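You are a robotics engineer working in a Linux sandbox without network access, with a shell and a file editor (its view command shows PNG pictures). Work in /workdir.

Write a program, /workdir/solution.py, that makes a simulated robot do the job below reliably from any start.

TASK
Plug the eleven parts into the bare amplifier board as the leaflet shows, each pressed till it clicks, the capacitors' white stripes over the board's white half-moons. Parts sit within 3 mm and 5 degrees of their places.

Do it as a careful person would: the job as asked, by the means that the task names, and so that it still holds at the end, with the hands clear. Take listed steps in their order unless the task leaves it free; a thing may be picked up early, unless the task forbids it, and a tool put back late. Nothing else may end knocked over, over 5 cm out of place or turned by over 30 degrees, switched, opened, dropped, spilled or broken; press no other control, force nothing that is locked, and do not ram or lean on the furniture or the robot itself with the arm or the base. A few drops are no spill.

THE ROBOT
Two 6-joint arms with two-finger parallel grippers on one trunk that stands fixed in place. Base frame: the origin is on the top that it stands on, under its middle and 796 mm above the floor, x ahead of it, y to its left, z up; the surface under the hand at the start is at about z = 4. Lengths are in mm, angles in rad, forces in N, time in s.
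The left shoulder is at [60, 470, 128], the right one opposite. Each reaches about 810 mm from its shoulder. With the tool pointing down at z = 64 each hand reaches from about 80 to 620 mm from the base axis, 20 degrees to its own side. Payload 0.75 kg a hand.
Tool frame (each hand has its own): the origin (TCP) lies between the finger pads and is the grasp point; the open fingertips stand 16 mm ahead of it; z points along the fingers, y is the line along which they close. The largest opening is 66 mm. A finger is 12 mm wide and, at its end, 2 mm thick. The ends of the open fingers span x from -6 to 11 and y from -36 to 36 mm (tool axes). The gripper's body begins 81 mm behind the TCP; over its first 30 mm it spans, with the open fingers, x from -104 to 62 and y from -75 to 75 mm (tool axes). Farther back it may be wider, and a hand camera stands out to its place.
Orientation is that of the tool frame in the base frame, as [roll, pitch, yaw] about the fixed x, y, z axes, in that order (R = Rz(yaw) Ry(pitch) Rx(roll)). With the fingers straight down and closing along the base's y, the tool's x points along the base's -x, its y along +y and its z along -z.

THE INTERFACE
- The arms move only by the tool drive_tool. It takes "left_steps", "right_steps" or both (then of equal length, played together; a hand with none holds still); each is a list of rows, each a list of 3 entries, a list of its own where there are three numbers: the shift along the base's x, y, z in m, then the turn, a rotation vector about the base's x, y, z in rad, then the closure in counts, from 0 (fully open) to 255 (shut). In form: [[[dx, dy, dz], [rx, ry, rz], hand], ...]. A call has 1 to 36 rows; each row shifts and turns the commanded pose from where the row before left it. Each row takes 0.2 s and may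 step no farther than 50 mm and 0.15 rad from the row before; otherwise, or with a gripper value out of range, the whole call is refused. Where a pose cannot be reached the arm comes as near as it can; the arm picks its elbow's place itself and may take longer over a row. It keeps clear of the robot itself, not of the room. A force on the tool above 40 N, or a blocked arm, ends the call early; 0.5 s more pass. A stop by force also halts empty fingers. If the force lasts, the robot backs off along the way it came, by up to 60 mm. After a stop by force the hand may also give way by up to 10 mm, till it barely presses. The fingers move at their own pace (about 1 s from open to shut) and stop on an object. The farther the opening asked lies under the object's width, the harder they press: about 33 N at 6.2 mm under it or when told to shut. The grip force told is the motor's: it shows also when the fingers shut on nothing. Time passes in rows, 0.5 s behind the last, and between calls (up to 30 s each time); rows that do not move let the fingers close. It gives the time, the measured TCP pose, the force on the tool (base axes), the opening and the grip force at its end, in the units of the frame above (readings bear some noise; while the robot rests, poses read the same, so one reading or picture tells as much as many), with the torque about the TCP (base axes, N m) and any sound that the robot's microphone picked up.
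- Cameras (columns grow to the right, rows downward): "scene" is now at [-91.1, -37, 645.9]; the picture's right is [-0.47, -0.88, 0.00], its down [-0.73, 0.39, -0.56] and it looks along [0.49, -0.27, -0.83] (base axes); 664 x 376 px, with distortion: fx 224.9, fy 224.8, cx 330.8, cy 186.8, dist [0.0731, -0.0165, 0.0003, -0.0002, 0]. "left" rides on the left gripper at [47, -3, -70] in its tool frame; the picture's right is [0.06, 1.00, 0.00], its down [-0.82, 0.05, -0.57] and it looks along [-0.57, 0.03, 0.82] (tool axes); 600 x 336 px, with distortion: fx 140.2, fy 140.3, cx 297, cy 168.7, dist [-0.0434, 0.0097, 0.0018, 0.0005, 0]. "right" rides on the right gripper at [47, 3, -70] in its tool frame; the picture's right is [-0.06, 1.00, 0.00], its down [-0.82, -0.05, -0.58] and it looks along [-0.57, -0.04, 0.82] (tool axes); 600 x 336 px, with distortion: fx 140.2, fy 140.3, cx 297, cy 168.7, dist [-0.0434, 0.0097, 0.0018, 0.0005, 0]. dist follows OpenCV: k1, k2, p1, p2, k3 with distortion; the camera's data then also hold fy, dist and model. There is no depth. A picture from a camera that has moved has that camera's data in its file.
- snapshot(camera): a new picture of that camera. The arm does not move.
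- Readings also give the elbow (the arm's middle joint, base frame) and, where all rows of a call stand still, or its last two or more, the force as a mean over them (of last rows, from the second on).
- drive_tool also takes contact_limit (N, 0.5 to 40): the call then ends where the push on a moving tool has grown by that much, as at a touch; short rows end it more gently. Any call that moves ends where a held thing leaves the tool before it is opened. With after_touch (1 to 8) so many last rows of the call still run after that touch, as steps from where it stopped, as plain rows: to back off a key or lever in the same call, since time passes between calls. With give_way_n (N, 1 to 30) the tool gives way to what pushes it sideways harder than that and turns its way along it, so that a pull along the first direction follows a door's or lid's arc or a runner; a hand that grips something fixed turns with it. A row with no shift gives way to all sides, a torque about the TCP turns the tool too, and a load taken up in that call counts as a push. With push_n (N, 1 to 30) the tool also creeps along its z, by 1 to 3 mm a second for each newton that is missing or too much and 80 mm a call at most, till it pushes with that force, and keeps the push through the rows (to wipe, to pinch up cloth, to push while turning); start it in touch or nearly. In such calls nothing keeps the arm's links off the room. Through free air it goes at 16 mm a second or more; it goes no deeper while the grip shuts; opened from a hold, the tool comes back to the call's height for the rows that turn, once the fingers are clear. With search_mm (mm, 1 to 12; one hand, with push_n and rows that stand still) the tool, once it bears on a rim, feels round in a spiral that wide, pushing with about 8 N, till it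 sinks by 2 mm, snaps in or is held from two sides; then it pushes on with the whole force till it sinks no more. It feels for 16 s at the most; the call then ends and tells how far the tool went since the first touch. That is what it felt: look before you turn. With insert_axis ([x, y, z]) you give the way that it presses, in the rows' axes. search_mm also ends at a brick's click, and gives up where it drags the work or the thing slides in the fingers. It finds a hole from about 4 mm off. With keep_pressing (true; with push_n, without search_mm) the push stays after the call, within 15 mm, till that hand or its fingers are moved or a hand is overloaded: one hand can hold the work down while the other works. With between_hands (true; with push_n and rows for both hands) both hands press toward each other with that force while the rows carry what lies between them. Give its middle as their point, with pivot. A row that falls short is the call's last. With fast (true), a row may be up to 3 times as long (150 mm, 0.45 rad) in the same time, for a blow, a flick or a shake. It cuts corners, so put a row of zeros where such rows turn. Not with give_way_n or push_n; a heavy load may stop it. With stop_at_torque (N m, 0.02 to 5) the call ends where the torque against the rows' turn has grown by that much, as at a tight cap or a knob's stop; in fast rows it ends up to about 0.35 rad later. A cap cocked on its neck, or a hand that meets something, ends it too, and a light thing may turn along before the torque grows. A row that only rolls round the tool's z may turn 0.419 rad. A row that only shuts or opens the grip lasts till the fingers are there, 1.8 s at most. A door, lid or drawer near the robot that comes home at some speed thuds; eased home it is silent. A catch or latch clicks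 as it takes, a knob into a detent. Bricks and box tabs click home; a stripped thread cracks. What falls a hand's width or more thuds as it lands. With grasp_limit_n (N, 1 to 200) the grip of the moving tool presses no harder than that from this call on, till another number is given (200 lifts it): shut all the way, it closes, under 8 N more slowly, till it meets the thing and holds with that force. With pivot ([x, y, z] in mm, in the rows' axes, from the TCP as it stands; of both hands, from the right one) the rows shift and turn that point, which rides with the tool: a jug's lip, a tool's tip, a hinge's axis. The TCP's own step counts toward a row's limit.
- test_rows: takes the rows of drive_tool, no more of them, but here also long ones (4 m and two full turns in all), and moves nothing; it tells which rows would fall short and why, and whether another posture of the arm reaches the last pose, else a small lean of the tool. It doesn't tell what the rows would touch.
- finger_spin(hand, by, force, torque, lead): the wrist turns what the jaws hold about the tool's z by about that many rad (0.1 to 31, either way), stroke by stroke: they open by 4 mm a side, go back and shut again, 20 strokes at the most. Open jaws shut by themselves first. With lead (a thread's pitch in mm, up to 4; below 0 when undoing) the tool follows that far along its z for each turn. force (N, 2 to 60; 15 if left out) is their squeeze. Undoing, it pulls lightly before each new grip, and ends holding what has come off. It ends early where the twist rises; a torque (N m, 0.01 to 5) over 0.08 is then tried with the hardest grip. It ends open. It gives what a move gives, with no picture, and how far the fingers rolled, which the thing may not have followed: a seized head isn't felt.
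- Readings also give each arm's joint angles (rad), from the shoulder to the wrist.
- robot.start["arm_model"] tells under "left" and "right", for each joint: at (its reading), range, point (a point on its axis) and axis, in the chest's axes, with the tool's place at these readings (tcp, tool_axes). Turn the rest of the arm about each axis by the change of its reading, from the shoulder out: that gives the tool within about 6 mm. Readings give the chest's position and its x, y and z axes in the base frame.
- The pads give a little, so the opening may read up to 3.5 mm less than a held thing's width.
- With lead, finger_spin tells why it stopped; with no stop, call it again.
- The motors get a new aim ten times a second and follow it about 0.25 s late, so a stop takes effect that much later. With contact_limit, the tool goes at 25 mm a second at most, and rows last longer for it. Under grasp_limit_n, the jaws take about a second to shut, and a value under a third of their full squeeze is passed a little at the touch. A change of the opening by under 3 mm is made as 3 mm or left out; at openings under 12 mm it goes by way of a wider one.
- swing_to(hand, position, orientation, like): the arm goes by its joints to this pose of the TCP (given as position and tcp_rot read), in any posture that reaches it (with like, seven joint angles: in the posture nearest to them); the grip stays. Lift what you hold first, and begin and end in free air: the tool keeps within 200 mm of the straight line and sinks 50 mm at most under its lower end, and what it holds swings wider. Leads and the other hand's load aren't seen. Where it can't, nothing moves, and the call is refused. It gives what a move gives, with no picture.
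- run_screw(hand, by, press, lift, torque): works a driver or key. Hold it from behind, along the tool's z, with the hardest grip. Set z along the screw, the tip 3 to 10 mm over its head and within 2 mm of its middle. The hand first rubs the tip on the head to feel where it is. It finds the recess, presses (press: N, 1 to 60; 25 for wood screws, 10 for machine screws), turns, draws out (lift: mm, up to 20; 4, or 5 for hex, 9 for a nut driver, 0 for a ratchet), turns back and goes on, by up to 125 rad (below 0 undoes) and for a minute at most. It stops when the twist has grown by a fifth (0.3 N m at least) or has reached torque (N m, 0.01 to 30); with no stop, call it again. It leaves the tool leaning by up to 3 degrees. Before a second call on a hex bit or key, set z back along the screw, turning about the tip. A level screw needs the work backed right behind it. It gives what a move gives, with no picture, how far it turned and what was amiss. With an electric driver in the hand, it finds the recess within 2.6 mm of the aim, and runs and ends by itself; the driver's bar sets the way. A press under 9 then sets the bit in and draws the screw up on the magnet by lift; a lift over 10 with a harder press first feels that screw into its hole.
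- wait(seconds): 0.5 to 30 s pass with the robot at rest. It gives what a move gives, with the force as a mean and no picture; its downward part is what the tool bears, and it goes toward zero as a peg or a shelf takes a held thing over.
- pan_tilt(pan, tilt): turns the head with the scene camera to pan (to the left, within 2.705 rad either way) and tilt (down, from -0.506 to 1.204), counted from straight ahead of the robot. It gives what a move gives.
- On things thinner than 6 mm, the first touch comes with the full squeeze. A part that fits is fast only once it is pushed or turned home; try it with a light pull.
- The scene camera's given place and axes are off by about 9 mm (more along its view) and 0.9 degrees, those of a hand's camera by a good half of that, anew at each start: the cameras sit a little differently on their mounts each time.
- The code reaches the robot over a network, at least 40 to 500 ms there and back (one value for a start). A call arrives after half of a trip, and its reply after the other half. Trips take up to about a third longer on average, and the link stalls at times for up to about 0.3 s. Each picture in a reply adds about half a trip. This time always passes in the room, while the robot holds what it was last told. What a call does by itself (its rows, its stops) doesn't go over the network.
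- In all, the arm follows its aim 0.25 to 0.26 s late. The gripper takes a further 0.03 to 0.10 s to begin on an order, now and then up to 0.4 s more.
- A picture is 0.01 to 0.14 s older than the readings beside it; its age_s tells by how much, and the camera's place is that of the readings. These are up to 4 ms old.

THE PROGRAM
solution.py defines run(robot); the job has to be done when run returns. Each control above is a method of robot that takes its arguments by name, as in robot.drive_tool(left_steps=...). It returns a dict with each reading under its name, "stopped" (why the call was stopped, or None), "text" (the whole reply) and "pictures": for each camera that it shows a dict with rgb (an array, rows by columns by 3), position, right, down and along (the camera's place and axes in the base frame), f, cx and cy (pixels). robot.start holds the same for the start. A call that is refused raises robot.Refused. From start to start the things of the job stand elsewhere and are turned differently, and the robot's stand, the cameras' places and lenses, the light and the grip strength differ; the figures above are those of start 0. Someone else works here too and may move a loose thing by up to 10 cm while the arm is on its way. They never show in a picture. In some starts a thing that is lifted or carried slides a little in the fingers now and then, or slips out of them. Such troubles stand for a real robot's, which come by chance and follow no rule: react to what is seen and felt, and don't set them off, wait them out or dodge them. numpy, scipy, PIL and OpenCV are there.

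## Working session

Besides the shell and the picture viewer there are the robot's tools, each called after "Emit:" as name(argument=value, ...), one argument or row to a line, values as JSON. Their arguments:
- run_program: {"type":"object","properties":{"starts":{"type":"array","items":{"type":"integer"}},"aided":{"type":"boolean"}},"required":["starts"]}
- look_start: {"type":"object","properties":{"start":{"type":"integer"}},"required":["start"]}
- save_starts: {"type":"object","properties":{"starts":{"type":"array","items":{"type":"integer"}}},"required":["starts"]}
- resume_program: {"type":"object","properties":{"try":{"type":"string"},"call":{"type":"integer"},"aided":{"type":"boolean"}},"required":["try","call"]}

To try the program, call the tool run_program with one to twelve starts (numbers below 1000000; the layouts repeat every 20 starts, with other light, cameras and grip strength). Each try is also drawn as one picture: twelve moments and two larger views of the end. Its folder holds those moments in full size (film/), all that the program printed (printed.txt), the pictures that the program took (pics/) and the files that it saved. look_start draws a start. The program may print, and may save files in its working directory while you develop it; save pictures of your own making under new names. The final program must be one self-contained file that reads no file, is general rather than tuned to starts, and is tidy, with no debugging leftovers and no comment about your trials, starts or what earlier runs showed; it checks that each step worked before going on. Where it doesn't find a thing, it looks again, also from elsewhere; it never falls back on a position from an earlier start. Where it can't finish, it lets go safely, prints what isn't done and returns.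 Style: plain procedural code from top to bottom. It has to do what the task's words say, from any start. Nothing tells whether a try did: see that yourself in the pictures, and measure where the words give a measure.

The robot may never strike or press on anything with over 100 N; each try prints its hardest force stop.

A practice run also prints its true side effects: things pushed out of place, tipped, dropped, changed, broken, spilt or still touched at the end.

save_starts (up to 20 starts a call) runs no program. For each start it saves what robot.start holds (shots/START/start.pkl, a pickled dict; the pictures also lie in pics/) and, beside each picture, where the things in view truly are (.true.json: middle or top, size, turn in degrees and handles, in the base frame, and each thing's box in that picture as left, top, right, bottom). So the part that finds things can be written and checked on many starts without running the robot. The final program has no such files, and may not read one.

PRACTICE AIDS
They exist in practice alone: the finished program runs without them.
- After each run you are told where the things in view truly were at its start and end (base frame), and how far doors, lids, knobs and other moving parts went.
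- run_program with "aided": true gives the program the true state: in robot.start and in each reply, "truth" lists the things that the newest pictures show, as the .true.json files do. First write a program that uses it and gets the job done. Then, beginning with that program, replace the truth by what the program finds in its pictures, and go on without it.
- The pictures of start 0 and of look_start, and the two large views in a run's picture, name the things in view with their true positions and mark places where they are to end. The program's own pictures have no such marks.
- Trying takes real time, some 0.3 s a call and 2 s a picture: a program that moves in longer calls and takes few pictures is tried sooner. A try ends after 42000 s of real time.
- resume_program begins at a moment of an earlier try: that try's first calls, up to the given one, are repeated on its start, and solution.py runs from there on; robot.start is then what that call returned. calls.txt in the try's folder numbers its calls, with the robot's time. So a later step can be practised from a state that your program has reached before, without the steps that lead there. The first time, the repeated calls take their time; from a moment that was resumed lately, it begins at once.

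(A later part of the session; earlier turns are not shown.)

```bash
cd /workdir; cat src/60_plan.py src/65_handle.py
```

```text
# ---------------------------------------------------------------- planning grasps and regrasps

CONTACT = np.array([3.4, 0, 12])
GRIP_ROOM = 6.0


def roll_of(form, placed):
    """The turn about its axis by which a lying round part is off a flat side, in degrees."""
    return np.degrees(np.arctan2(placed[2, 1], placed[2, 0])) if form['round'] and abs(placed[2, 2]) < 0.7 else 0.0


def grasps(form, placed):
    """The tool's poses in a part's frame, with the width gripped and the drawback of each."""
    depth, width, height = form['size']
    azimuths = np.arange(0, 360, 22.5 if form['round'] else 90)
    spins = np.array([turn('z', roll_of(form, placed) + azimuth) for azimuth in azimuths])
    levels = ((max(height / 2, height - 12), 0.0), (height - 7, 0.02), (height - 4, 0.15))
    asides = (0, -1.7, 1.7) if form['round'] else (0, -1.7, 1.7, -3.4, 3.4)
    rows = [(shift(aside, 0, level) @ turn('y', angle), drawback + 0.01 * aside**2, 0)
            for (level, drawback), aside, angle in itertools.product(levels, asides, range(0, 360, 15))]
    rows += [(shift(0, 0, (height - PIN_LENGTH) / 2) @ turn('x', side) @ turn('z', skew) @ shift(aside, 0, up) @ turn('y', angle),
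              0.8 + 0.05 * aside**2 + 0.1 * up + 0.04 * abs(skew), 1)
             for side, skew, aside, up, angle in itertools.product((90, -90), (0, -12, 12, -22, 22), (0, -1.7, 1.7), (0, 1.5),
                                                                   range(-30, 31, 15))]
    frames, drawbacks, endwise = (np.array(column) for column in zip(*rows))
    widths = np.where(endwise, height + PIN_LENGTH, np.where(azimuths % 180 == 0, width, depth)[:, None])
    tools = spins[:, None] @ frames @ DOWN @ shift(*-CONTACT)
    return tools.reshape(-1, 4, 4), widths.ravel(), np.tile(drawbacks, len(spins))


def clearance_maps(part):
    heights = height_map(part)
    return {margin: widened(heights, margin) for margin in (-3, -1.5, 0, 1.5, 3, 6, 12)}


def crowding(tools, widths, maps):
    """The drawback of having the gripper at these poses, from how near it comes to things."""
    costs = np.full(len(tools), np.inf)
    for margin, room, cost in ((3, 3, 1.0), (6, 6, 0.25), (12, 11, 0.0)):
        chosen = np.flatnonzero(np.isfinite(costs) | (margin == 3))
        costs[chosen[headroom(maps[margin], tools[chosen], BODY_POINTS) > room]] = cost
    for width in np.unique(widths):
        chosen = np.flatnonzero((widths == width) & np.isfinite(costs))
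        extra = np.full(len(tools), np.inf)
        for margin, room, cost in ((-3, -1, 5.0), (-1.5, 0, 2.5), (0, 0.5, 1.0), (1.5, 1, 0.35), (3, 1.5, 0.1), (6, 3, 0.0)):
            chosen = chosen[headroom(maps[margin], tools[chosen], finger_points(width + GRIP_ROOM)) > room]
            extra[chosen] = cost
        costs += np.where(widths == width, extra, 0)
    return costs


def awkwardness(hand, tools):
    """The drawback of an arm's posture at these poses."""
    joints = joints_for(hand, tools)
    stretch = np.maximum(0, 0.9 - joints[:, 2]) + np.maximum(0, 0.7 - joints[:, 4])
    costs = 0.6 * stretch + 0.02 * joints[:, 3] ** 2 + 0.01 * joints[:, 5] ** 2
    return np.where(reachable(joints, 0.07) & reachable(joints_for(hand, shift(z=45) @ tools), 0.04), costs, np.inf)


def ratings(place, tools, widths, maps):
    """The cost of holding a part at a place by each of these grasps, for each hand."""
    tools = place['pose'] @ tools
    leans = np.degrees(np.arccos(np.clip(-tools[:, 2, 2], -1, 1)))
    chosen = np.flatnonzero((leans < 54) & (abs(tools[:, 2, 1]) < 0.42))
    costs = np.full((2, len(tools)), np.inf)
    costs[:, chosen] = [awkwardness(hand, tools[chosen]) for hand in HANDS]
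    chosen = np.flatnonzero(np.isfinite(costs).any(0))
    costs[:, chosen] += 0.5 + place['lean'] * (leans[chosen] / 45) ** 2 + 2 * tools[chosen, 2, 1] ** 2 \
        + crowding(tools[chosen], widths[chosen], maps)
    return costs


def site_pose(site):
    return WORLD['board'] @ shift(SITES[site][1], SITES[site][2])


def board_places(part, site):
    return [{'kind': 'board', 'site': site, 'turn': angle, 'pose': site_pose(site) @ turn('z', angle), 'lean': 1.2, 'cost': 0.0}
            for angle in part['shape']['turns']]


def slot_places(part, maps):
    """The free places in the stands' slots."""
    places, limit = [], STAND_SIZE[1] - part['shape']['size'][1] / 2 - 3
    for stand, x, y, angle in itertools.product(WORLD['stands'], SLOTS, np.linspace(-limit, limit, 6), (0, 180)):
        local = shift(x, y) @ turn('z', angle)
        if headroom(maps[6], stand['pose'] @ local, part['shape']['body']) > -2:
            places.append({'kind': 'slot', 'stand': stand, 'local': local, 'pose': stand['pose'] @ local, 'lean': 0.15, 'cost': 0.2})
    return places


def table_places(part, placed, maps):
    """Free places on the table where a part can be laid on a side."""
    form, places = part['shape'], []
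    ring = np.c_[np.r_[arc(12, np.arange(0, 360, 45)), arc(26, np.arange(0, 360, 20))], np.zeros(26)]
    for ys in ((200, 160, 230), (120, 90, 60), (-110, -150, -70)):
        for x, y in itertools.product((-170, -200, -130), ys):
            point = apply(WORLD['bench'], (x, y, TABLE_TOP))
            if headroom(maps[12], shift(*point), ring) > -2:
                for roll, yaw in itertools.product(range(0, 360, 90), range(0, 360, 45)):
                    lying = laid(form, turn('z', yaw) @ turn('y', 90) @ turn('z', roll - roll_of(form, placed)), point)
                    tall = np.ptp(apply(lying, form['body'])[:, 2]) - form['size'].min()
                    places.append({'kind': 'table', 'pose': lying, 'lean': 0.15, 'cost': 0.01 * tall})
                break
    return places


def plan(part, site, placed=None):
    """The cheapest way of a part to its site, by as many regrasps as it takes.

    Gives the hand and the grasp to begin with, and the places to choose from, each with the cost that remains from there.
    """
    form, maps = part['shape'], clearance_maps(part)
    placed = part['pose'] if placed is None else placed
    tools, widths, drawbacks = grasps(form, placed)
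    start = ratings({'pose': placed, 'lean': 0.15}, tools, widths, maps) + drawbacks
    for hand, grasp in part['failed']:
        start[HANDS.index(hand)] += 1.5 * (np.linalg.norm(tools[:, :3, :3] - grasp[:3, :3], axis=(1, 2)) < 0.5)
    places, costs = [], []
    for steps, more in enumerate((lambda: board_places(part, site), lambda: slot_places(part, maps),
                                  lambda: table_places(part, placed, maps)), 1):
        for place in more():
            places.append(place)
            costs.append(ratings(place, tools, widths, maps))
        table = np.array(costs)
        final = np.array([place['kind'] == 'board' for place in places])
        remaining = np.where(final, 0, np.inf)
        for _ in range(4):
            onward = (table + remaining[:, None, None]).min(0)
            remaining = np.where(final, 0, (table + drawbacks + onward).min((1, 2)) + [place['cost'] for place in places])
        totals = start + (table + remaining[:, None, None]).min(0)
        if totals.min() < steps + 1.3:
            break
    for place, cost in zip(places, remaining):
        place['remaining'] = cost
    side, index = np.unravel_index(np.argmin(totals), totals.shape)
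    return {'cost': totals.min(), 'hand': HANDS[side], 'grasp': tools[index], 'width': widths[index], 'places': places}


def destination(hand, part, places):
    """The best of the places for a part as it is held, or None."""
    maps, tools, widths = clearance_maps(part), inverse(part['in hand'])[None], np.array([ARM[hand]['opening'] + 1.2])
    costs = [place['remaining'] + ratings(place, tools, widths, maps)[HANDS.index(hand), 0] for place in places]
    return places[int(np.argmin(costs))] if np.isfinite(min(costs)) else None


# ---------------------------------------------------------------- taking and placing parts

PRESS_FORCES = (15, 21, 27, 32, 36)


def lowest(placed, points):
    return apply(placed, points)[:, 2].min()


def roomy_opening(part, tool, width):
    """The widest opening, up to well over a part's width, that leaves the fingers clear at a pose."""
    heights = widened(height_map(part), 3)
    return width + next((room for room in (16, 11) if headroom(heights, tool, finger_points(width + room)) > 1), GRIP_ROOM)


def holding(hand):
    """Tells whether the part is still between the fingers; if not, its place is unknown."""
    part = ARM[hand]['held']
    if part is not None and ARM[hand]['opening'] < 7:
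        part['last seen'] = apply(tool_pose(hand), CONTACT)
        ARM[hand]['held'] = None
    return ARM[hand]['held'] is not None


def clamped(form, in_hand):
    """Where the shut fingers have a part. Also gives the grip's frame, and the spreads of the part's pose in it."""
    if abs(in_hand[1, 2]) > 0.7:
        ends = apply(in_hand, form['hull'])[:, 1]
        return shift(y=-(ends.min() + ends.max()) / 2) @ in_hand, np.eye(4), (2, 1, 2, 0.1, 0.15, 0.15)
    across = in_hand[1, :3] * (1, 1, 0)
    if not form['round']:
        across *= abs(across) == abs(across).max()
    square = pose(turn=np.cross(in_hand[:3, :3] @ across / np.linalg.norm(across), (0, 1, 0)))
    in_hand = shift(*CONTACT) @ square @ shift(*-CONTACT) @ in_hand
    in_hand[1, 3] = 0
    frame = turn('y', np.degrees(np.arctan2(in_hand[0, 2], in_hand[2, 2])))
    return in_hand, frame, (2, 0.3, 1.2, 0.02, 0.08, 0.1 if form['round'] and form['kind'] != 'choke' else 0.02)


def measure_grip(hand, view):
    """Corrects the held part's pose in the fingers from a picture; tells whether it was made out."""
    part = ARM[hand]['held']
    form = part['shape']
    prior, frame, spreads = clamped(form, part['in hand'])
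    close = dict(view, camera=inverse(frame) @ ARM[hand]['eye'], free=np.ones_like(view['free']))
    prior = inverse(frame) @ prior
    pieces = [patch(close, apply(prior, form['middle']), np.linalg.norm(form['size']) / 2 + 10)]
    placed, verdict = match(pieces, form, prior, spreads, (2, 1, 0.5, 0, 0), slack=0.05)
    part['grip verdict'] = verdict
    part['in hand'] = frame @ placed
    return True


def pick(part, hand, grasp, width):
    """Takes a part by a grasp and lifts it; tells whether the hand holds it. A part that is gone loses its pose."""
    form = part['shape']
    call_up(hand)
    set_opening(hand, roomy_opening(part, part['pose'] @ grasp, width))
    fingers = finger_points(ARM[hand]['opening'])
    clear = apply(part['pose'], form['hull'])[:, 2].max() - lowest(part['pose'] @ grasp, fingers)
    if not travel(hand, over(hand, part['pose'] @ grasp, clear + 20)):
        part['failed'].append((hand, grasp))
        return False
    for height in (clear + 5, 0):
        if not refit(part, [look(hand)]):
            part['sure'] = False
            rise(hand)
            return False
        goal = part['pose'] @ grasp
        if height:
            follow(hand, line(hand, shift(z=height) @ goal), 12)
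    follow(hand, line(hand, shift(z=clear + 2) @ goal), 10, free=False)
    follow(hand, line(hand, goal), 5, rest=2, free=False)
    trim(hand, goal, CONTACT, 1.2)
    if tool_pose(hand)[2, 3] > goal[2, 3] + 1:
        inch(hand, landing(hand, goal, CONTACT) * [0, 1, 0, 0, 0, 0], 5)
    if tool_pose(hand)[2, 3] < goal[2, 3] + 3:
        set_opening(hand, 0)
        if abs(ARM[hand]['opening'] + 1.2 - width) < 3.5:
            part.update({'in hand': clamped(form, inverse(tool_pose(hand)) @ part['pose'])[0], 'pose': None, 'failed': []})
            ARM[hand]['held'] = part
            rise(hand)
            return holding(hand)
        set_opening(hand, width + GRIP_ROOM)
    part['failed'].append((hand, grasp))
    part['sure'] = False
    rise(hand)
    return False


def let_go(hand):
    """Opens the fingers without a load on them, and lifts the hand clear."""
    part = ARM[hand]['held']
    for _ in range(2):
        bear(hand, CONTACT, 0)
    part['pose'], ARM[hand]['held'] = tool_pose(hand) @ part['in hand'], None
    set_opening(hand, min(roomy_opening(part, tool_pose(hand), ARM[hand]['opening'] + 1.2), ARM[hand]['opening'] + 12))
    rise(hand)


def aim_at(hand, place, reach):
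    """Measures the grip and the place in a new picture. Gives the tool's pose there, or None."""
    part, view = ARM[hand]['held'], look(hand)
    if not measure_grip(hand, view):
        return None
    if place['kind'] == 'board':
        if not track_board(view, reach):
            return None
        place['pose'] = site_pose(place['site']) @ turn('z', place['turn'])
    elif place['kind'] == 'slot':
        if not track_stand(place['stand'], view, place['pose'][:3, 3]):
            return None
        place['pose'] = place['stand']['pose'] @ place['local']
    return place['pose'] @ inverse(part['in hand'])


def height_over(hand, place):
    """How far the underside of the held part is above its place."""
    return (tool_pose(hand) @ ARM[hand]['held']['in hand'])[2, 3] - place['pose'][2, 3]


def enter_pins(hand, place, goal):
    """Lowers the held part's pins into their holes or slot, feeling for them if need be; tells whether they went in."""
    pins = apply(ARM[hand]['held']['in hand'], (0, 0, -PIN_LENGTH))
    follow(hand, line(hand, shift(z=PIN_LENGTH + 3.5) @ goal), 6)
    trim(hand, shift(z=PIN_LENGTH) @ goal, pins, 0.5)
    inch(hand, landing(hand, shift(z=-1) @ goal, pins) * [0, 1, 0, 0, 0, 0], 3, rest=1)
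    if height_over(hand, place) > 2.5:
        bear(hand, pins, 5)
    if height_over(hand, place) > 3.3 and holding(hand):
        reply = drive(hand, [], rest=10, push_n=8, search_mm=4, insert_axis=[0, 0, -1])
        ARM[hand]['astray'] = not reply['stopped']
    return holding(hand) and height_over(hand, place) < 3.3


def press(hand, point):
    """Pushes down harder and harder; tells whether something clicked."""
    for force in PRESS_FORCES:
        if 'snap' in WORLD['heard'] or bear(hand, point, force)['stopped']:
            break
    return 'snap' in WORLD['heard']


def put(hand, place):
    """Brings the held part to a place and lets go of it there; tells whether that was done."""
    part = ARM[hand]['held']
    goal = place['pose'] @ inverse(part['in hand'])
    if not travel(hand, over(hand, goal, 30)) or not holding(hand):
        return False
    goal = aim_at(hand, place, 12)
    if goal is None:
        return False
    follow(hand, line(hand, shift(z=PIN_LENGTH + 9) @ goal), 10)
    goal = aim_at(hand, place, 3) if holding(hand) else None
    WORLD['heard'] = [sound for sound in WORLD['heard'] if sound != 'snap']
    if goal is not None and place['kind'] == 'table':
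        follow(hand, line(hand, shift(z=3) @ goal), 6)
        inch(hand, landing(hand, shift(z=-2.5) @ goal, CONTACT) * [0, 1, 0, 0, 0, 0], 3, rest=1)
    elif goal is None or not enter_pins(hand, place, goal):
        rise(hand)
        if ARM[hand].pop('astray', False):
            swing(hand, forward(hand, ARM[hand]['joints']))
        return False
    if place['kind'] == 'board':
        part.update(site=place['site'], fast=press(hand, apply(part['in hand'], (0, 0, 0))))
    let_go(hand)
    if ARM[hand].pop('astray', False):
        swing(hand, forward(hand, ARM[hand]['joints']))
    if place['kind'] != 'table':
        part['pose'] = place['pose']
    part['sure'] = refit(part, [look(hand)]) and place['kind'] != 'table'
    return True


def press_on_top(part):
    """Presses a part that stands in its holes with the shut fingertips; tells whether it clicked."""
    hand, top = 'right', apply(part['pose'], (0, 0, part['shape']['size'][2]))
    goals = np.array([shift(*top) @ attitude(yaw, pitch) @ shift(*-TIP)
                      for yaw, pitch in itertools.product(range(-180, 180, 30), (0, -12, 12))])
    costs = awkwardness(hand, goals) + crowding(goals, np.zeros(len(goals)), clearance_maps(part)) + 10 * goals[:, 2, 2]
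    goal = goals[np.argmin(costs)]
    call_up(hand)
    set_opening(hand, 0)
    if not travel(hand, over(hand, goal, 25)):
        return False
    seen = part['pose']
    if not refit(part, [look(hand)]):
        return False
    goal = shift(*(part['pose'] - seen)[:3, 3]) @ goal
    follow(hand, line(hand, shift(z=4) @ goal), 8)
    trim(hand, goal, TIP, 0.8)
    inch(hand, landing(hand, shift(z=-3) @ goal, TIP) * [0, 1, 0, 0, 0, 0], 3)
    clicked = press(hand, TIP)
    bear(hand, TIP, 0)
    rise(hand)
    return clicked
```

```bash
cd /workdir; cat src/70_main.py devlog.py st.py build.sh; ls runs
```

```text
# ---------------------------------------------------------------- the job

def start_up(robot):
    """Parks both arms out of the scene camera's way."""
    WORLD.clear()
    WORLD.update(robot=robot, stands=[], parts=[], heard=[])
    for hand in HANDS:
        ARM[hand] = {'errors': np.zeros(len(ARM_ERRORS)), 'eye': CAMERA_MOUNTS[hand], 'tint': np.ones(3, np.float32),
                     'closure': 0, 'held': None, 'bias': np.zeros(6)}
    for hand in HANDS:
        swing(hand, parking_pose(hand))


def explore():
    """Calibrates the arms and finds everything on the bench; tells whether that worked."""
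    rough = WORLD['board'] = WORLD['bench'] = find_board()
    if rough is None:
        return False
    sightings, views = [], []
    for hand in ('right', 'left'):
        WORLD['leaflet'] = WORLD['bench'] @ shift(LEAFLET_FOOT - 10, 0, MAT_TOP)
        WORLD['heights'] = bench_map([])
        call_up(hand)
        taken = calibrate_hand(hand, sightings, rough)
        if taken is None:
            return False
        taken += survey(hand)
        ARM[hand]['tint'] = tint(taken)
        views += taken
    kinds = ('terminal', 'terminal', 'relay', 'relay', 'transformer', 'film capacitor', 'choke', 'blue capacitor',
             'tall capacitor', 'tall capacitor', 'cooler')
    WORLD['parts'] = [{'shape': SHAPES[kind], 'pose': None, 'site': None, 'fast': False, 'not at': [], 'failed': []}
                      for kind in kinds]
    take_stock([place_view(view) for view in views])
    return True


def fetch(site):
    """Gets a part for a site into a hand. Gives the hand and the places that it may go to, or None."""
    loose = [part for part in WORLD['parts'] if part['shape']['kind'] == SITES[site][0] and not part['fast']]
    for part in loose:
        if part['pose'] is not None and not (part['sure'] and (upright(part['pose']) or part.get('inspected'))):
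            inspect(part)
            part['inspected'] = True
    choices = [(plan(part, site), part) for part in loose if part['pose'] is not None]
    choice, part = min(choices, key=lambda entry: entry[0]['cost'], default=({'cost': np.inf}, None))
    if not np.isfinite(choice['cost']):
        WORLD['rounds'] = WORLD.get('rounds', 0) + 1
        look_round(20 * (WORLD['rounds'] % 3 - 1))
        return None
    if not pick(part, choice['hand'], choice['grasp'], choice['width']):
        return None
    part.update(site=None, inspected=False)
    return choice['hand'], choice['places']


def deliver(hand, places):
    """Puts the held part down at the best place that will take it."""
    part, misses = ARM[hand]['held'], 0
    measure_grip(hand, look(hand))
    while holding(hand):
        place = destination(hand, part, places)
        if place is None or misses > 5:
            let_go(hand)
            part['sure'] = False
        elif not put(hand, place):
            misses += 1
            place['remaining'] += 0.5
    return part


def fill(site):
    """Plugs a part into a site; tells whether it clicked in."""
    for _ in range(10):
        fetched = fetch(site)
        if fetched is None:
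            continue
        part = deliver(*fetched)
        if part['site'] == site and not part['fast']:
            part['fast'] = press_on_top(part)
        if part['fast']:
            return True
    return False


def job(robot):
    start_up(robot)
    if not explore():
        print('Not done: the board was not found, no part is plugged in.')
        return
    missing = [SITES[site][0] for site in range(len(SITES)) if not fill(site)]
    for hand in HANDS:
        park(hand)
    if missing:
        print('Not plugged in:', ', '.join(missing))


import pickle, time, traceback, sys as _sys
DEV = {'clock': 0, 'n': 0, 'depth': 0}
class Logged:
    def __init__(s,robot):
        s.r=robot; s.start=robot.start; s.Refused=robot.Refused; s.f=open('log.pkl','wb')
    def __getattr__(s,n):
        def call(**k):
            o=getattr(s.r,n)(**k); DEV['n']+=1; DEV['clock']=o.get('clock',DEV['clock']); DEV['last']=o
            pickle.dump((n,k,dict(o)),s.f); s.f.flush()
            h='left' if 'left_steps' in k else 'right'
            if o.get('stopped') or o.get('heard'): note('   !!',h,o.get('heard'),str(o.get('stopped'))[:110],o.get('the %s tool went since the first touch'%h,''))
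            elif 'search_mm' in k: note('   !! search ended',o.get('the %s tool went since the first touch'%h,''))
            return o
        return call
def note(*a):
    with open('trace.txt','a') as f: print('%3d %6.1f'%(DEV['n'],DEV['clock']),' '*DEV['depth'],*a,file=f)
def brief(x):
    if isinstance(x,np.ndarray) and x.shape==(4,4): return 'T%s/%d/%d'%(x[:3,3].round(1),np.degrees(np.arccos(np.clip(x[2,2],-1,1))),heading(x))
    if isinstance(x,np.ndarray): return str(x.round(2)) if x.size<8 else 'arr'
    if isinstance(x,dict):
        if 'site' in x and 'shape' in x: return x['shape']['kind'][:5]+'@'+(brief(x['pose']) if x['pose'] is not None else 'None')+('' if x.get('sure') else '?')
        if 'remaining' in x: return x['kind']+brief(x['pose'])
        if 'grasp' in x: return 'plan(%.2f %s w%.0f)'%(x['cost'],x['hand'],x['width'])
        if 'text' in x: return ''
        return 'view' if 'rgb' in x else 'dict'
    if isinstance(x,(list,tuple)): return '['+' '.join(brief(y) for y in x[:3])+']' if len(x)<4 else '[%d]'%len(x)
    if isinstance(x,(float,np.floating)): return '%.2f'%x
    return str(x)
def snap_state(tag):
    def slim(d): return {k:v for k,v in d.items() if k not in ('robot','rays','heights')}
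    pickle.dump((tag,DEV['n'],{h:slim(ARM[h]) for h in HANDS},slim(WORLD),WORLD['heights'].astype(np.float16) if tag in('fill',) else None),DEV['states']); DEV['states'].flush()
def wrap(name,pre=False,extra=None,state=False):
    f=globals()[name]
    def g(*a,**k):
        if state: snap_state(name)
        if pre: note('>',name,*map(brief,a))
        before=extra(None,*a) if extra else None
        DEV['depth']+=1
        try: r=f(*a,**k)
        finally: DEV['depth']-=1
        note('<' if pre else '-',name,*(map(brief,a) if not pre else ()),'=',brief(r),extra([before],*a) if extra else '')
        return r
    globals()[name]=g
def delta(a,b): t=twist(b@inverse(a)); return '%s %s'%((b[:3,3]-a[:3,3]).round(1),np.degrees(t[3:]).round(1))
def x_grip(b,h,*a):
    p=ARM[h]['held']
    return p['in hand'].copy() if b is None else delta(b[0],p['in hand'])+' op %.1f '%ARM[h]['opening']+DEV.get('verdict','')
def x_refit(b,p,*a): return p['pose'].copy() if b is None else (delta(b[0],p['pose']) if p['pose'] is not None else '')+DEV.get('verdict','')
def x_board(b,*a): return WORLD['board'].copy() if b is None else delta(b[0],WORLD['board'])
def x_stand(b,s,*a): return s['pose'].copy() if b is None else delta(b[0],s['pose'])+DEV.get('verdict','')
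def x_trim(b,h,goal,point,*a):
    m=jacobian(h,point)@(landing(h,goal,point)*[0,0,0,1,1,1]); s='%s dz %.1f'%(np.r_[m[:2],np.degrees(m[5])].round(1),(apply(tool_pose(h),point)-apply(goal,point))[2])
    return s if b is None else b[0]+' -> '+s
def x_tool(b,h,point,*a):
    if b is None: return apply(tool_pose(h),point)
    return 'moved %s F %s'%((apply(tool_pose(h),point)-b[0]).round(1),DEV['last'][h+'_force'])
def x_enter(b,h,place,goal):
    if b is None or ARM[h]['held'] is None: return ''
    return 'off '+delta(place['pose'],tool_pose(h)@ARM[h]['held']['in hand'])
def x_inch(b,h,*a): return x_tool(b,h,CONTACT)
def x_open(b,h,*a): return '' if b is None else 'op %.1f'%ARM[h]['opening']
def x_part(b,p,*a): return '' if b is None else brief(p)+' merit %.2f'%p.get('merit',0)
def x_stock(b,*a): return '' if b is None else ''.join('\n           '+brief(p)+' %.2f'%p.get('merit',0) for p in WORLD['parts'] if not p['fast'])
_match=match
def match(*a,**k):
    r=_match(*a,**k); v=r[1]; DEV['verdict']=' g%.2f m%.2f n%d'%(v[0]/max(v[2],1),v[1]/max(v[2],1),v[2]); return r
_travel=travel
def travel(hand,goal,*a):
    r=_travel(hand,goal,*a)
    if not r: note('   travel failed',hand,brief(goal))
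    return r
wrap('fill',True,state=True); wrap('pick',True,state=True); wrap('put',True,state=True); wrap('press_on_top',True); wrap('look_round',True,state=True); wrap('inspect',True,x_part,True)
wrap('measure_grip',extra=x_grip,state=True); wrap('refit',extra=x_refit,state=True); wrap('track_board',extra=x_board); wrap('track_stand',extra=x_stand,state=True); wrap('trim',extra=x_trim)
wrap('bear',extra=x_tool); wrap('enter_pins',extra=x_enter); wrap('plan'); wrap('take_stock',extra=x_stock,state=True); wrap('set_opening',extra=x_open); wrap('swing'); wrap('locate_board')
def run(robot):
    np.set_printoptions(precision=2,suppress=True,linewidth=200)
    DEV['states']=open('states.pkl','wb'); t=time.process_time()
    try: job(Logged(robot))
    except Exception: note(traceback.format_exc()); print(traceback.format_exc()[-400:])
    note('cpu',time.process_time()-t); print('fast',sum(p['fast'] for p in WORLD['parts']))
import pickle, numpy as np, cv2, plain as S
from dv import save, sheet
np.set_printoptions(precision=2,suppress=True,linewidth=200)
def states(run):
    out=[]
    with open(f'runs/{run}/states.pkl','rb') as f:
        while True:
            try: out.append(pickle.load(f))
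            except EOFError: return out
def pics(run):
    """call number -> (hand, picture, joints, opening)"""
    from dv import toolT
    out={}; i=0; last=None
    with open(f'runs/{run}/log.pkl','rb') as f:
        while True:
            try: n,k,o=pickle.load(f)
            except EOFError: return out
            i+=1
            if 'left_position' in o: last=o
            if n=='snapshot' and k['camera']!='scene':
                h=k['camera']; p=o['pictures'][h]; out[i]=dict({a:p[a] for a in ('rgb','f','fy','cx','cy','dist')},hand=h,joints=S.backward(h,toolT(last,h)),opening=last[h+'_opening'],n=i)
def enter(st,heights=None):
    tag,n,A,W,H=pickle.loads(pickle.dumps(st))
    for h in S.HANDS:
        rays=S.ARM[h].get('rays'); S.ARM[h]=A[h]
        if rays is not None: S.ARM[h]['rays']=rays
    S.WORLD.clear(); S.WORLD.update(W)
    for p in W['parts']: p['shape']=S.SHAPES[p['shape']['kind']]
    if H is not None or heights is not None: S.WORLD['heights']=(H if H is not None else heights).astype(np.float32)
def view(P,n): return S.place_view(dict(P[n]))
def newrun():
    for h in S.HANDS: S.ARM[h].pop('rays',None)
def model(piece,form,placed):
    near,lab=S.cast(piece,form,placed); im=cv2.resize(np.clip(piece['colours']*220,0,255).astype(np.uint8),None,fx=4,fy=4,interpolation=cv2.INTER_CUBIC)
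    lab=cv2.resize(lab.astype(np.uint8),im.shape[:2],interpolation=cv2.INTER_NEAREST); names=np.array([0]+[k+1 for k,s in enumerate(form['solids']) for _ in s['faces']])
    g=lab if len(form['solids'][0]['faces'])<8 else names[lab]
    e=(g!=np.roll(g,1,0))|(g!=np.roll(g,1,1)); o=im.copy(); o[e]=(255,0,255); return im,o
#!/bin/bash
# usage: build.sh [extra files]  (dev build)
cd /workdir; cat src/[0-8]*.py devlog.py "$@" > solution.py; python -m pyflakes solution.py 2>/dev/null; python -c "import solution"; cat src/[0-8]*.py > plain.py
002_start1
003_start12
004_start12
005_start11
005_start32
005_start4
006_start12
006_start2
006_start3
007_start12
008_start22
008_start24
008_start28
008_start31
008_start40
008_start43
009_start12
009_start22
010_start12
010_start22
```

```bash
cd /workdir; sed -n 1,140p runs/009_start12/trace.txt | cut -c1-190
```

```text
  1    2.4  - swing left T[210. 350. 230.]/180/180 = None 
  2    3.8  - swing right T[ 210. -350.  230.]/180/180 = None 
  6    9.5  - set_opening right 26 =  op 26.0
  8   11.1  - set_opening right 66.00 =  op 66.0
 38   69.2  - set_opening left 26 =  op 26.0
 40   71.5  - set_opening left 66.00 =  op 66.0
 69  120.0  - take_stock [31] = None 
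           termi@T[320.9  43.   14.8]/0/-1? 1.19
           termi@T[ 328.3 -328.1   15.1]/0/0? 1.23
           relay@T[323.  143.2  15.2]/0/0 1.18
           relay@T[ 327.7 -276.1   14.9]/0/0 1.30
           trans@T[382.7 142.3  16.1]/0/-1 1.30
           film @T[321.9  93.1  15.3]/0/0 1.19
           choke@T[ 388.  -301.6   15.6]/0/0 1.57
           blue @T[381.9  92.5  15.5]/0/176 1.03
           tall @T[381.4  42.1  15.2]/0/6 1.22
           tall @T[ 387.9 -251.1   15.3]/0/-179 1.23
           coole@T[ 388.2 -351.3   15.8]/0/0 1.20
 69  120.0  > fill 0
 69  120.0   > inspect termi@T[320.9  43.   14.8]/0/-1?
 79  181.8   < inspect = [4] termi@T[321.2  43.   15.3]/0/0? merit 1.21
 79  181.8   > inspect termi@T[ 328.3 -328.1   15.1]/0/0?
 91  229.9   < inspect = [4] termi@T[ 328.3 -328.    15.2]/0/0? merit 1.31
 91  229.9   - plan termi@T[321.2  43.   15.3]/0/0? 0 = plan(1.15 right w12) 
 91  229.9   - plan termi@T[ 328.3 -328.    15.2]/0/0? 0 = plan(1.01 right w24) 
 91  229.9   > pick termi@T[ 328.3 -328.    15.2]/0/0? right T[ 3.4  0.  20. ]/180/180 24.00
 92  234.1    - set_opening right 40.00 =  op 40.0
 94  238.9    - refit termi@T[ 328.6 -328.1   15.2]/0/0? [view] = True [ 0.3 -0.1 -0. ] [ 0.  -0.   0.3] g3.07 m0.20 n506
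 96  240.3    - refit termi@T[ 328.7 -327.8   15.4]/0/0? [view] = True [0.1 0.3 0.2] [ 0.   0.  -0.4] g2.92 m0.22 n658
 98  243.2    - trim right T[ 332.  -327.7   35.4]/179/-179 [ 3.4  0.  12. ] 1.20 = None [ 0.4  0.3 -0. ] dz 0.2 -> [ 0.4  0.3 -0. ] dz 0.2
 99  244.4    - set_opening right 0 =  op 22.8
100  245.8   < pick = True 
101  245.8   - measure_grip right view = True [-0.8 -0.1  1.4] [ 0.4 -0.2  0.1] op 22.8  g2.20 m0.33 n873
101  245.8   > put right boardT[ 320.1 -122.    25. ]/0/0
103  249.3    - measure_grip right view = True [ 0.8  0.1 -0.2] [-0.4  3.5  0.2] op 22.8  g1.56 m0.25 n899
103  249.3    - track_board view 12 = True [-0.2  0.3  0. ] [ 0.  0. -0.]
105  251.2    - measure_grip right view = True [-0.2  0.   0. ] [-0.  -0.6 -0.1] op 22.8  g1.65 m0.26 n895
105  251.2    - track_board view 3 = True [-0.  -0.2  0.4] [0. 0. 0.]
106  253.1     - trim right T[ 321.3 -122.    51.7]/177/-179 [ 2.65  0.09 26.19] 0.50 = None [ 0.1  0.2 -0. ] dz 3.3 -> [ 0.1  0.2 -0. ] dz 3.3
108  255.7     - bear right [ 2.65  0.09 26.19] 5 =  moved [0. 0. 0.] F [0.9, 1.5, 10.7]
109  272.5        !! search ended [0.9, 0.5, -5.0]
109  272.5    - enter_pins right boardT[ 319.9 -122.    25.4]/0/0 T[ 321.3 -122.    45.7]/177/-179 = True off [ 0.1 -0.4 -1.4] [-0.1  0.  -0.9]
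110  274.1        !! right snap None 
110  274.1    - bear right [ 2.36  0.08 20.2 ] 15 =  moved [ 1.   0.1 -1.2] F [-0.3, -6.9, 34.4]
111  275.9    - bear right [ 3.4  0.  12. ] 0 =  moved [ 0.   0.1 -0.1] F [-2.2, -9.2, 11.8]
112  276.9    - bear right [ 3.4  0.  12. ] 0 =  moved [ 0. -0. -0.] F [-2.3, -8.0, 12.1]
113  278.8    - set_opening right 30.00 =  op 29.8
115  281.4    - swing right T[ 319.1 -119.7   61.4]/174/178 = None 
116  281.4    - refit termi@T[ 319.2 -122.3   25.3]/0/0? [view] = True [-0.7 -0.4 -0.1] [-0. -0.  0.] g1.44 m0.26 n549
116  281.4   < put = True 
116  281.4  < fill = True 
116  281.4  > fill 1
116  281.4   > inspect termi@T[321.2  43.   15.3]/0/0?
127  319.7   < inspect = [4] termi@T[321.2  43.   15.1]/0/0? merit 1.22
127  319.7   - plan termi@T[321.2  43.   15.1]/0/0? 1 = plan(1.15 right w12) 
127  319.7   > pick termi@T[321.2  43.   15.1]/0/0? right T[ 0.   3.4 20. ]/180/-90 12.00
129  329.3    - set_opening right 28.00 =  op 26.8
131  334.5    - refit termi@T[320.6  43.4  14.9]/0/-1? [view] = True [-0.5  0.4 -0.2] [ 0.  -0.  -0.7] g2.04 m0.24 n463
133  336.1    - refit termi@T[320.6  43.7  14.7]/0/0? [view] = True [-0.   0.3 -0.2] [0.  0.  0.6] g2.22 m0.20 n578
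136  340.4    - trim right T[320.5  47.1  34.7]/179/-90 [ 3.4  0.  12. ] 1.20 = None [-1.9  2.6  0.1] dz 1.4 -> [0.7 0.3 0.2] dz -0.9
137  341.7    - set_opening right 0 =  op 10.8
138  343.3   < pick = True 
139  343.3   - measure_grip right view = True [-0.2  0.   0.8] [0.  2.2 0.2] op 10.8  g0.95 m0.53 n712
139  343.3   > put right boardT[ 320.4 -166.    25.4]/0/0
141  348.5    - measure_grip right view = True [-0.9 -0.   0.6] [-0.1 -2.3 -0.3] op 10.8  g0.54 m0.31 n698
141  348.5    - track_board view 12 = True [-0.3 -0.3 -0.4] [ 0.   0.  -0.1]
143  350.2    - measure_grip right view = True [0.  0.  0.8] [0.  1.3 0.1] op 10.8  g0.38 m0.49 n688
143  350.2    - track_board view 3 = True [ 0.  -0.2 -0. ] [ 0.  0. -0.]
146  353.6     - trim right T[ 320.  -165.    52.3]/178/-89 [ 2.29  0.02 27.21] 0.50 = None [0.6 0.8 0.2] dz 2.7 -> [0.  0.3 0.1] dz 1.8
148  356.1     - bear right [ 2.29  0.02 27.21] 5 =  moved [0. 0. 0.] F [1.6, 2.0, 10.7]
148  356.1    - enter_pins right boardT[ 320.  -166.5   25. ]/0/0 T[ 320.  -165.    46.3]/178/-89 = True off [ 0.9 -0.7  2.5] [-0.4  0.2 -0.1]
149  357.5    - bear right [ 2.12  0.01 21.21] 15 =  moved [ 0.  0. -0.] F [-0.9, 0.0, 20.3]
150  358.7    - bear right [ 2.12  0.01 21.21] 21 =  moved [ 0.  -0.1 -0. ] F [1.9, 2.6, 27.3]
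151  359.9    - bear right [ 2.12  0.01 21.21] 27 =  moved [-0.1  0.1 -0.1] F [0.5, 3.0, 30.2]
152  360.9    - bear right [ 2.12  0.01 21.21] 32 =  moved [ 0.  -0.  -0.1] F [3.7, 3.4, 38.8]
153  361.9        !! right None stopped in row 2 (right hand): the force on the tool passed its limit at 42 N (the readings are from after the 
153  361.9    - bear right [ 2.12  0.01 21.21] 36 =  moved [-0.   0.1 -0.1] F [-0.9, -1.4, 4.2]
154  363.1    - bear right [ 3.4  0.  12. ] 0 =  moved [-0.1  0.2  1. ] F [-0.3, -1.2, -2.1]
155  364.1    - bear right [ 3.4  0.  12. ] 0 =  moved [0.2 0.2 0.5] F [-0.3, -0.3, -2.0]
156  365.1    - set_opening right 22.80 =  op 22.8
158  366.9    - refit termi@T[ 320.  -166.5   25. ]/0/0? [view] = False [0. 0. 0.] [0. 0. 0.] g0.18 m0.73 n424
158  366.9   < put = True 
158  366.9   > press_on_top termi@T[ 320.  -166.5   25. ]/0/0?
159  368.3    - set_opening right 0 =  op 0.0
161  370.3    - refit termi@T[ 320.  -166.5   25. ]/0/0? [view] = False [0. 0. 0.] [0. 0. 0.] g0.55 m0.66 n433
161  370.3   < press_on_top = False 
161  370.3   > inspect termi@T[ 320.  -166.5   25. ]/0/0?
171  406.3   < inspect = [4] termi@None merit 0.09
171  406.3   > look_round 0
173  413.6     - track_board view 110 = True [-0.   0.2 -0.3] [0.  0.  0.1]
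173  413.6    - locate_board right = True 
200  459.6     - refit relay@T[322.8 143.1  15.1]/0/-1 [13] 0.60 = True [-0.2 -0.2 -0.1] [ 0.  -0.  -0.5] g2.64 m0.21 n1617
200  459.6     - refit relay@T[ 327.9 -275.8   14.7]/0/0 [13] 0.60 = True [ 0.2  0.4 -0.2] [-0.  -0.  -0.5] g2.79 m0.23 n1533
200  459.6     - refit trans@T[382.4 141.6  16.5]/0/-1 [13] 0.60 = True [-0.4 -0.6  0.4] [-0.1 -0.  -0.4] g2.84 m0.40 n2373
200  459.6     - refit film @T[321.4  92.9  15.2]/0/-1 [13] 0.60 = True [-0.5 -0.2 -0.1] [ 0.  -0.3 -0.6] g2.63 m0.17 n2213
200  459.6     - refit choke@T[ 388.2 -301.4   15.6]/0/0 [13] 0.60 = True [ 0.2  0.2 -0. ] [-0.   0.1  0. ] g3.75 m0.12 n819
200  459.6     - refit blue @T[381.6  91.5  15.1]/0/175 [13] 0.60 = True [-0.3 -1.  -0.4] [-0.1 -0.1 -1.1] g2.08 m0.55 n857
200  459.6     - refit tall @T[380.9  41.1  15.1]/0/2 [13] 0.60 = True [-0.5 -0.9 -0.1] [-0.  -0.  -3.7] g3.15 m0.34 n1610
200  459.6     - refit tall @T[ 388.2 -251.    15.1]/0/179 [13] 0.60 = True [ 0.3  0.1 -0.2] [ 0.  -0.2 -1.1] g3.46 m0.21 n626
200  459.6     - refit coole@T[ 388.6 -351.2   15.9]/0/0 [13] 0.60 = True [0.4 0.1 0.1] [-0.  -0.2  0. ] g1.40 m0.31 n2213
200  459.6    - take_stock [13] = None 
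           termi@T[ 331.5 -167.8   31.3]/92/177 0.80
           relay@T[322.8 143.1  15.1]/0/-1 1.18
           relay@T[ 327.9 -275.8   14.7]/0/0 1.30
           trans@T[382.4 141.6  16.5]/0/-1 1.30
           film @T[321.4  92.9  15.2]/0/-1 1.19
           choke@T[ 388.2 -301.4   15.6]/0/0 1.57
           blue @T[381.6  91.5  15.1]/0/175 1.03
           tall @T[380.9  41.1  15.1]/0/2 1.22
           tall @T[ 388.2 -251.    15.1]/0/179 1.23
           coole@T[ 388.6 -351.2   15.9]/0/0 1.20
200  459.6   < look_round = None 
200  459.6   - plan termi@T[ 331.5 -167.8   31.3]/92/177 1 = plan(4.04 right w24) 
200  459.6   > pick termi@T[ 331.5 -167.8   31.3]/92/177 right T[-13.7   0.   11.4]/89/0 24.00
202  477.0    - set_opening right 40.00 =  op 40.0
204  479.9    - refit termi@T[ 331.5 -168.3   31.6]/92/-177 [view] = True [ 0.  -0.4  0.3] [-0.3  0.1  0.3] g2.04 m0.14 n655
206  481.2    - refit termi@T[ 331.4 -168.1   31.9]/93/-170 [view] = True [-0.1  0.2  0.3] [-0.4  0.4 -0.4] g1.76 m0.18 n784
209  485.5    - trim right T[ 343.6 -167.8   44.9]/176/-178 [ 3.4  0.  12. ] 1.20 = None [-0.5  1.4  0.1] dz -0.0 -> [-0.3 -0.3  0.5] dz -1.3
210  486.7    - set_opening right 0 =  op 22.8
211  488.4   < pick = True 
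212  488.4   - measure_grip right view = True [-0.1 -0.1  0.8] [ 0.1  0.2 -0.3] op 22.8  g1.40 m0.20 n968
212  488.4   > put right tableT[179.   11.    5.4]/90/44
214  491.7    - measure_grip right view = True [-1.2  0.1  2. ] [-0.2 -0.4  0.4] op 22.8  g2.96 m0.29 n929
216  493.0    - measure_grip right view = True [-0.2  0.   0.3] [ 0.   0.2 -0.1] op 22.8  g2.79 m0.26 n916
219  497.0    - bear right [ 3.4  0.  12. ] 0 =  moved [-0.4 -1.1  0.4] F [-0.3, -1.3, -0.7]
220  498.0    - bear right [ 3.4  0.  12. ] 0 =  moved [0.1 0.2 0. ] F [0.6, 1.6, 1.2]
221  499.2    - set_opening right 34.80 =  op 34.8
223  500.6    - refit termi@T[180.2   7.9   4.4]/90/-108 [view] = True [-0.3 -0.4  0.2] [-0.   0.2  0. ] g3.48 m0.18 n701
223  500.6   < put = True 
223  500.6   > inspect termi@T[180.2   7.9   4.4]/90/-108?
229  519.4   < inspect = [view view] termi@T[180.3   8.2   5. ]/89/33 merit 1.56
229  519.4   - plan termi@T[180.3   8.2   5. ]/89/33 1 = plan(2.99 left w24) 
229  519.4   > pick termi@T[180.3   8.2   5. ]/89/33 left T[-14.3   0.   14.1]/135/0 24.00
230  522.5    - set_opening left 40.00 =  op 40.0
233  532.1    - refit termi@T[180.    7.7   5.3]/89/51 [view] = True [-0.3 -0.5  0.2] [ 0.3 -0.1  0.2] g3.48 m0.31 n956
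235  533.5    - refit termi@T[179.8   7.5   5.2]/89/54 [view] = True [-0.2 -0.1 -0.1] [ 0.2 -0.1 -0.1] g3.41 m0.35 n1001
237  536.7    - trim left T[189.6  17.4  19.6]/135/45 [ 3.4  0.  12. ] 1.20 = None [0.1 0.3 0. ] dz -0.2 -> [0.1 0.3 0. ] dz -0.2
238  537.9    - set_opening left 0 =  op 22.8
239  539.5   < pick = True 
240  539.5   - measure_grip left view = True [-0.4  0.   0.2] [-0.1  0.1  0. ] op 22.8  g3.44 m0.36 n993
```

```bash
cd /workdir; cat j1.py; cat exp4.py; ls runs/009_start12 runs/009_start22; grep -h -B0 "enter_pins" runs/009_start*/trace.txt | cut -c1-200 | head -60
```

```text
import pickle,numpy as np,plain as S
from dv import toolT,Rot
def calls(run):
    out=[];cmd={};known={}
    with open(f'runs/{run}/log.pkl','rb') as f:
        i=0
        while True:
            try: n,k,o=pickle.load(f)
            except EOFError: break
            i+=1
            if n=='swing_to':
                h=k['hand']; T=np.eye(4); T[:3,3]=k['position']; T[:3,:3]=Rot.from_euler('xyz',k['orientation']).as_matrix(); cmd[h]=T; known[h]=True; aims=[S.backward(h,T)]
            elif n=='drive_tool':
                h='left' if 'left_steps' in k else 'right'; aims=[]
                for m,r,c in k[h+'_steps']:
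                    T=cmd[h].copy(); T[:3,3]+=np.array(m)*1000; T[:3,:3]=Rot.from_rotvec(r).as_matrix()@T[:3,:3]; cmd[h]=T; aims.append(S.backward(h,T))
                if o['stopped']: cmd[h]=toolT(o,h)
                if 'search_mm' in k and not o['stopped']: known[h]=False
            else: continue
            out.append(dict(i=i,h=h,n=n,aims=np.array(aims),aim=S.backward(h,cmd[h]),q=S.backward(h,toolT(o,h)),T=toolT(o,h),F=np.array(o[h+'_force']),M=np.array(o[h+'_moment']),t=o['clock'],known=known[h],stopped=o['stopped'],op=o[h+'_opening'],qr=np.array(o[h+'_joint angles']),opt={a:b for a,b in k.items() if 'steps' not in a}))
    return out
if __name__=='__main__':
    for r in ('009_start12','009_start22'): pickle.dump(calls(r),open(f'c_{r}.pkl','wb'))


def run(robot):
    out=[]; rng=np.random.default_rng(0)
    start_up(robot); hand='right'; arm=ARM[hand]
    swing(hand, shift(330,-120,130)@attitude(0))
    base=arm['aim'].copy()
    def go(aims,rest=0):
        rows=[]; last=forward(hand,arm['aim'])
        for a in aims:
            T=forward(hand,a); rows.append([((T[:3,3]-last[:3,3])/1000).tolist(),twist(T@inverse(last))[3:].tolist(),0]); last=T
        arm['aim']=aims[-1]; r=read(robot.drive_tool(right_steps=rows)); return arm['joints'].copy(),forward(hand,arm['joints'])[:3,3]
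    A=np.array([15,40,-30,22,22,22])/1000
    P={'fast':[-1,-1,0],'slow':[-1,-1,-.75,-.5,-.25,0],'swing':[1,1,-1,-1,0],'degauss':[1,-.8,.6,-.45,.3,-.15,0],'centre':[-1,-1,0,0,-.22],'taper':[-1.5,-1.5,-.6,-.2,0]}
    for name,p in P.items():
        for k in range(9):
            t=base+rng.uniform(-6,6,6)/1000*(k>2)
            q,x=go([t+A*s for s in p]); e=t-q; q2=q
            if k%3==0: q2,x2=go([arm['aim']]*2)
            out.append((name,k,e*1000,(q2-q)*1000,x-forward(hand,t)[:3,3]))
    pickle.dump(out,open('out.pkl','wb'))
runs/009_start12:
calls.txt
film
film.png
log.pkl
pics
printed.txt
solution.py
states.pkl
trace.txt

runs/009_start22:
calls.txt
film
film.png
log.pkl
pics
printed.txt
solution.py
states.pkl
trace.txt
109  272.5    - enter_pins right boardT[ 319.9 -122.    25.4]/0/0 T[ 321.3 -122.    45.7]/177/-179 = True off [ 0.1 -0.4 -1.4] [-0.1  0.  -0.9]
--
148  356.1    - enter_pins right boardT[ 320.  -166.5   25. ]/0/0 T[ 320.  -165.    46.3]/178/-89 = True off [ 0.9 -0.7  2.5] [-0.4  0.2 -0.1]
--
248  569.0    - enter_pins left slotT[319.1  33.3  15.8]/0/-1 T[306.5  33.6  27.4]/128/0 = True off [6.8 5.8 0.3] [0.9 0.1 0.3]
--
313  720.3    - enter_pins right boardT[ 320.4 -166.5   25.3]/0/0 T[ 322.1 -166.4   45. ]/177/-178 = True off [ 0.7 -0.3  0.6] [-0.  -0.5  0.1]
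--
343  758.2    - enter_pins right boardT[318.9 -40.4  25.3]/0/0 T[318.8 -39.4  46.4]/176/-89 = True off [ 0.7 -2.1  2.5] [-0.5  0.5  0.4]
--
385  837.3    - enter_pins left boardT[318.8 -40.5  25.4]/0/0 T[318.5 -42.3  47.3]/175/90 = True off [-0.   0.9  2.7] [0.  0.5 0.1]
--
427  892.4    - enter_pins right boardT[317.2 -41.2  25.1]/0/1 T[317.2 -41.   47.6]/168/-88 = True off [-0.5 -0.1  2.6] [-0.   0.6 -0.3]
--
519 1068.5    - enter_pins left slotT[331.7  32.8  17.1]/0/3 T[322.4  32.1  38.6]/133/-176 = False off [-9.5  0.4  4.2] [ 0.4 -0.9 -1.5]
--
537 1106.7    - enter_pins left boardT[317.6 -81.2  24.9]/0/1 T[310.1 -81.7  46. ]/133/-179 = True off [-0.3 -1.5  1.7] [ 1.1 -1.4 -1.8]
--
612 1257.6    - enter_pins left slotT[346.1  55.3  15.7]/0/6 T[331.7  53.6  31.1]/135/6 = True off [ 0.   0.8 -0.6] [ 0.9  0.4 -0.2]
--
642 1298.3    - enter_pins right boardT[354.4 -93.4  25.3]/0/1 T[354.5 -95.4  46.5]/163/-88 = True off [2.1 0.5 3.1] [-0.3 -0.2  0.5]
--
714 1439.1    - enter_pins right slotT[ 327.8 -265.5   15.7]/0/0 T[ 312.1 -265.5   31.6]/136/0 = True off [-1.5 -3.2 -0.6] [-0.2  0.7 -0.4]
--
741 1472.1    - enter_pins right boardT[354.4 -93.2  25.2]/0/1 T[354.4 -92.3  47.4]/172/-88 = True off [-0.1 -0.7  3.1] [ 0.2  0.4 -0.6]
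--
832 1652.9    - enter_pins left boardT[352.9 -45.4  25.1]/0/1 T[341.6 -46.4  45.4]/131/3 = True off [-0.5  0.2  2.5] [ 0.8 -0.8 -0.5]
--
993 1986.5    - enter_pins right boardT[ 355.6 -149.4   25.5]/0/1 T[ 358.2 -135.8   44.2]/133/-99 = True off [-0.4 -0.4  2.5] [-0.2  1.1  0.3]
--
107  255.4    - enter_pins right boardT[ 319.2 -128.7   25.2]/0/0 T[ 320.3 -128.6   45.9]/177/-179 = True off [ 1.  -0.5 -1.4] [-0.8  0.6 -0.3]
--
143  336.1    - enter_pins right boardT[ 319.3 -172.3   25. ]/0/0 T[ 319.2 -170.9   47.4]/175/-90 = True off [-1.7 -1.4  2.2] [-0.5  0.7  0. ]
--
192  393.3    - enter_pins right boardT[319.7 -46.8  25.1]/0/0 T[319.5 -45.7  46.8]/176/-90 = True off [-0.1  1.9  2.1] [ 0.3  0.  -0.2]
--
222  455.6    - enter_pins left boardT[319.7 -86.   25.7]/0/0 T[319.4 -84.9  44.2]/159/89 = True off [0.3 0.7 1.2] [-0.1  1.7 -1.1]
--
264  514.2    - enter_pins right boardT[355.5 -98.1  25.3]/0/0 T[355.5 -99.4  45.5]/164/-91 = True off [-0.3  0.5  3.2] [0.3 0.2 0. ]
--
299  563.3    - enter_pins right boardT[356.1 -50.3  25.2]/0/179 T[357.  -50.7  47.8]/177/-23 = True off [ 0.6 -1.1  2.9] [-0.3 -0.1  0.2]
--
422  887.3    - enter_pins right slotT[326.8 151.2  15.4]/0/178 T[326.1 137.8  33. ]/132/87 = True off [-1.2 -4.9 -1.1] [-5.4  0.1 -1.9]
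--
486 1035.6    - enter_pins left boardT[355.5 -50.8  25.5]/0/0 T[356.2 -38.5  47.3]/129/-91 = True off [-7.1 -1.4  2.8] [-2.4  0.2 -0.6]
--
606 1310.8    - enter_pins left slotT[327.2 162.2  15.4]/0/-179 T[327.3 150.3  34.8]/132/91 = True off [-0.1  1.4  2.2] [ 1.3 -0.2  0.3]
--
630 1349.3    - enter_pins left boardT[356.5 -50.2  24.3]/0/0 T[356.3 -45.8  46.4]/170/-89 = True off [ 0.5 -0.7  0.2] [ 1.3  1.1 -0.2]
--
773 1662.1    - enter_pins right slotT[ 324.6 -348.3   15.5]/0/0 T[ 313.3 -340.4   37.2]/135/-35 = True off [ 0.6 -0.8  0.4] [-1.4  1.2  0.4]
--
796 1690.4    - enter_pins right boardT[ 355.3 -154.1   25.3]/0/0 T[ 353.4 -155.9   52.8]/173/-131 = True off [-0.9 -1.1 -0.4] [-0.7  0.2 -0.1]
--
913 1948.7    - enter_pins right slotT[ 324.2 -243.3   15.6]/0/179 T[ 317.5 -256.2   39.7]/135/61 = True off [-0.9 -0.8 -0.4] [-0.1  1.4 -1.1]
--
977 2094.1    - enter_pins right boardT[ 390.6 -174.7   25.1]/0/0 T[ 390.5 -170.8   61. ]/178/-90 = True off [-1.4 -0.8  2.7] [-0.6  0.3 -0.1]
--
1034 2183.4    - enter_pins right slotT[ 322.1 -357.1   15.5]/0/2 T[ 321.8 -353.2   40.6]/135/-86 = True off [-1.9 -2.7  2.2] [-1.2  0.6 -0.2]
--
```

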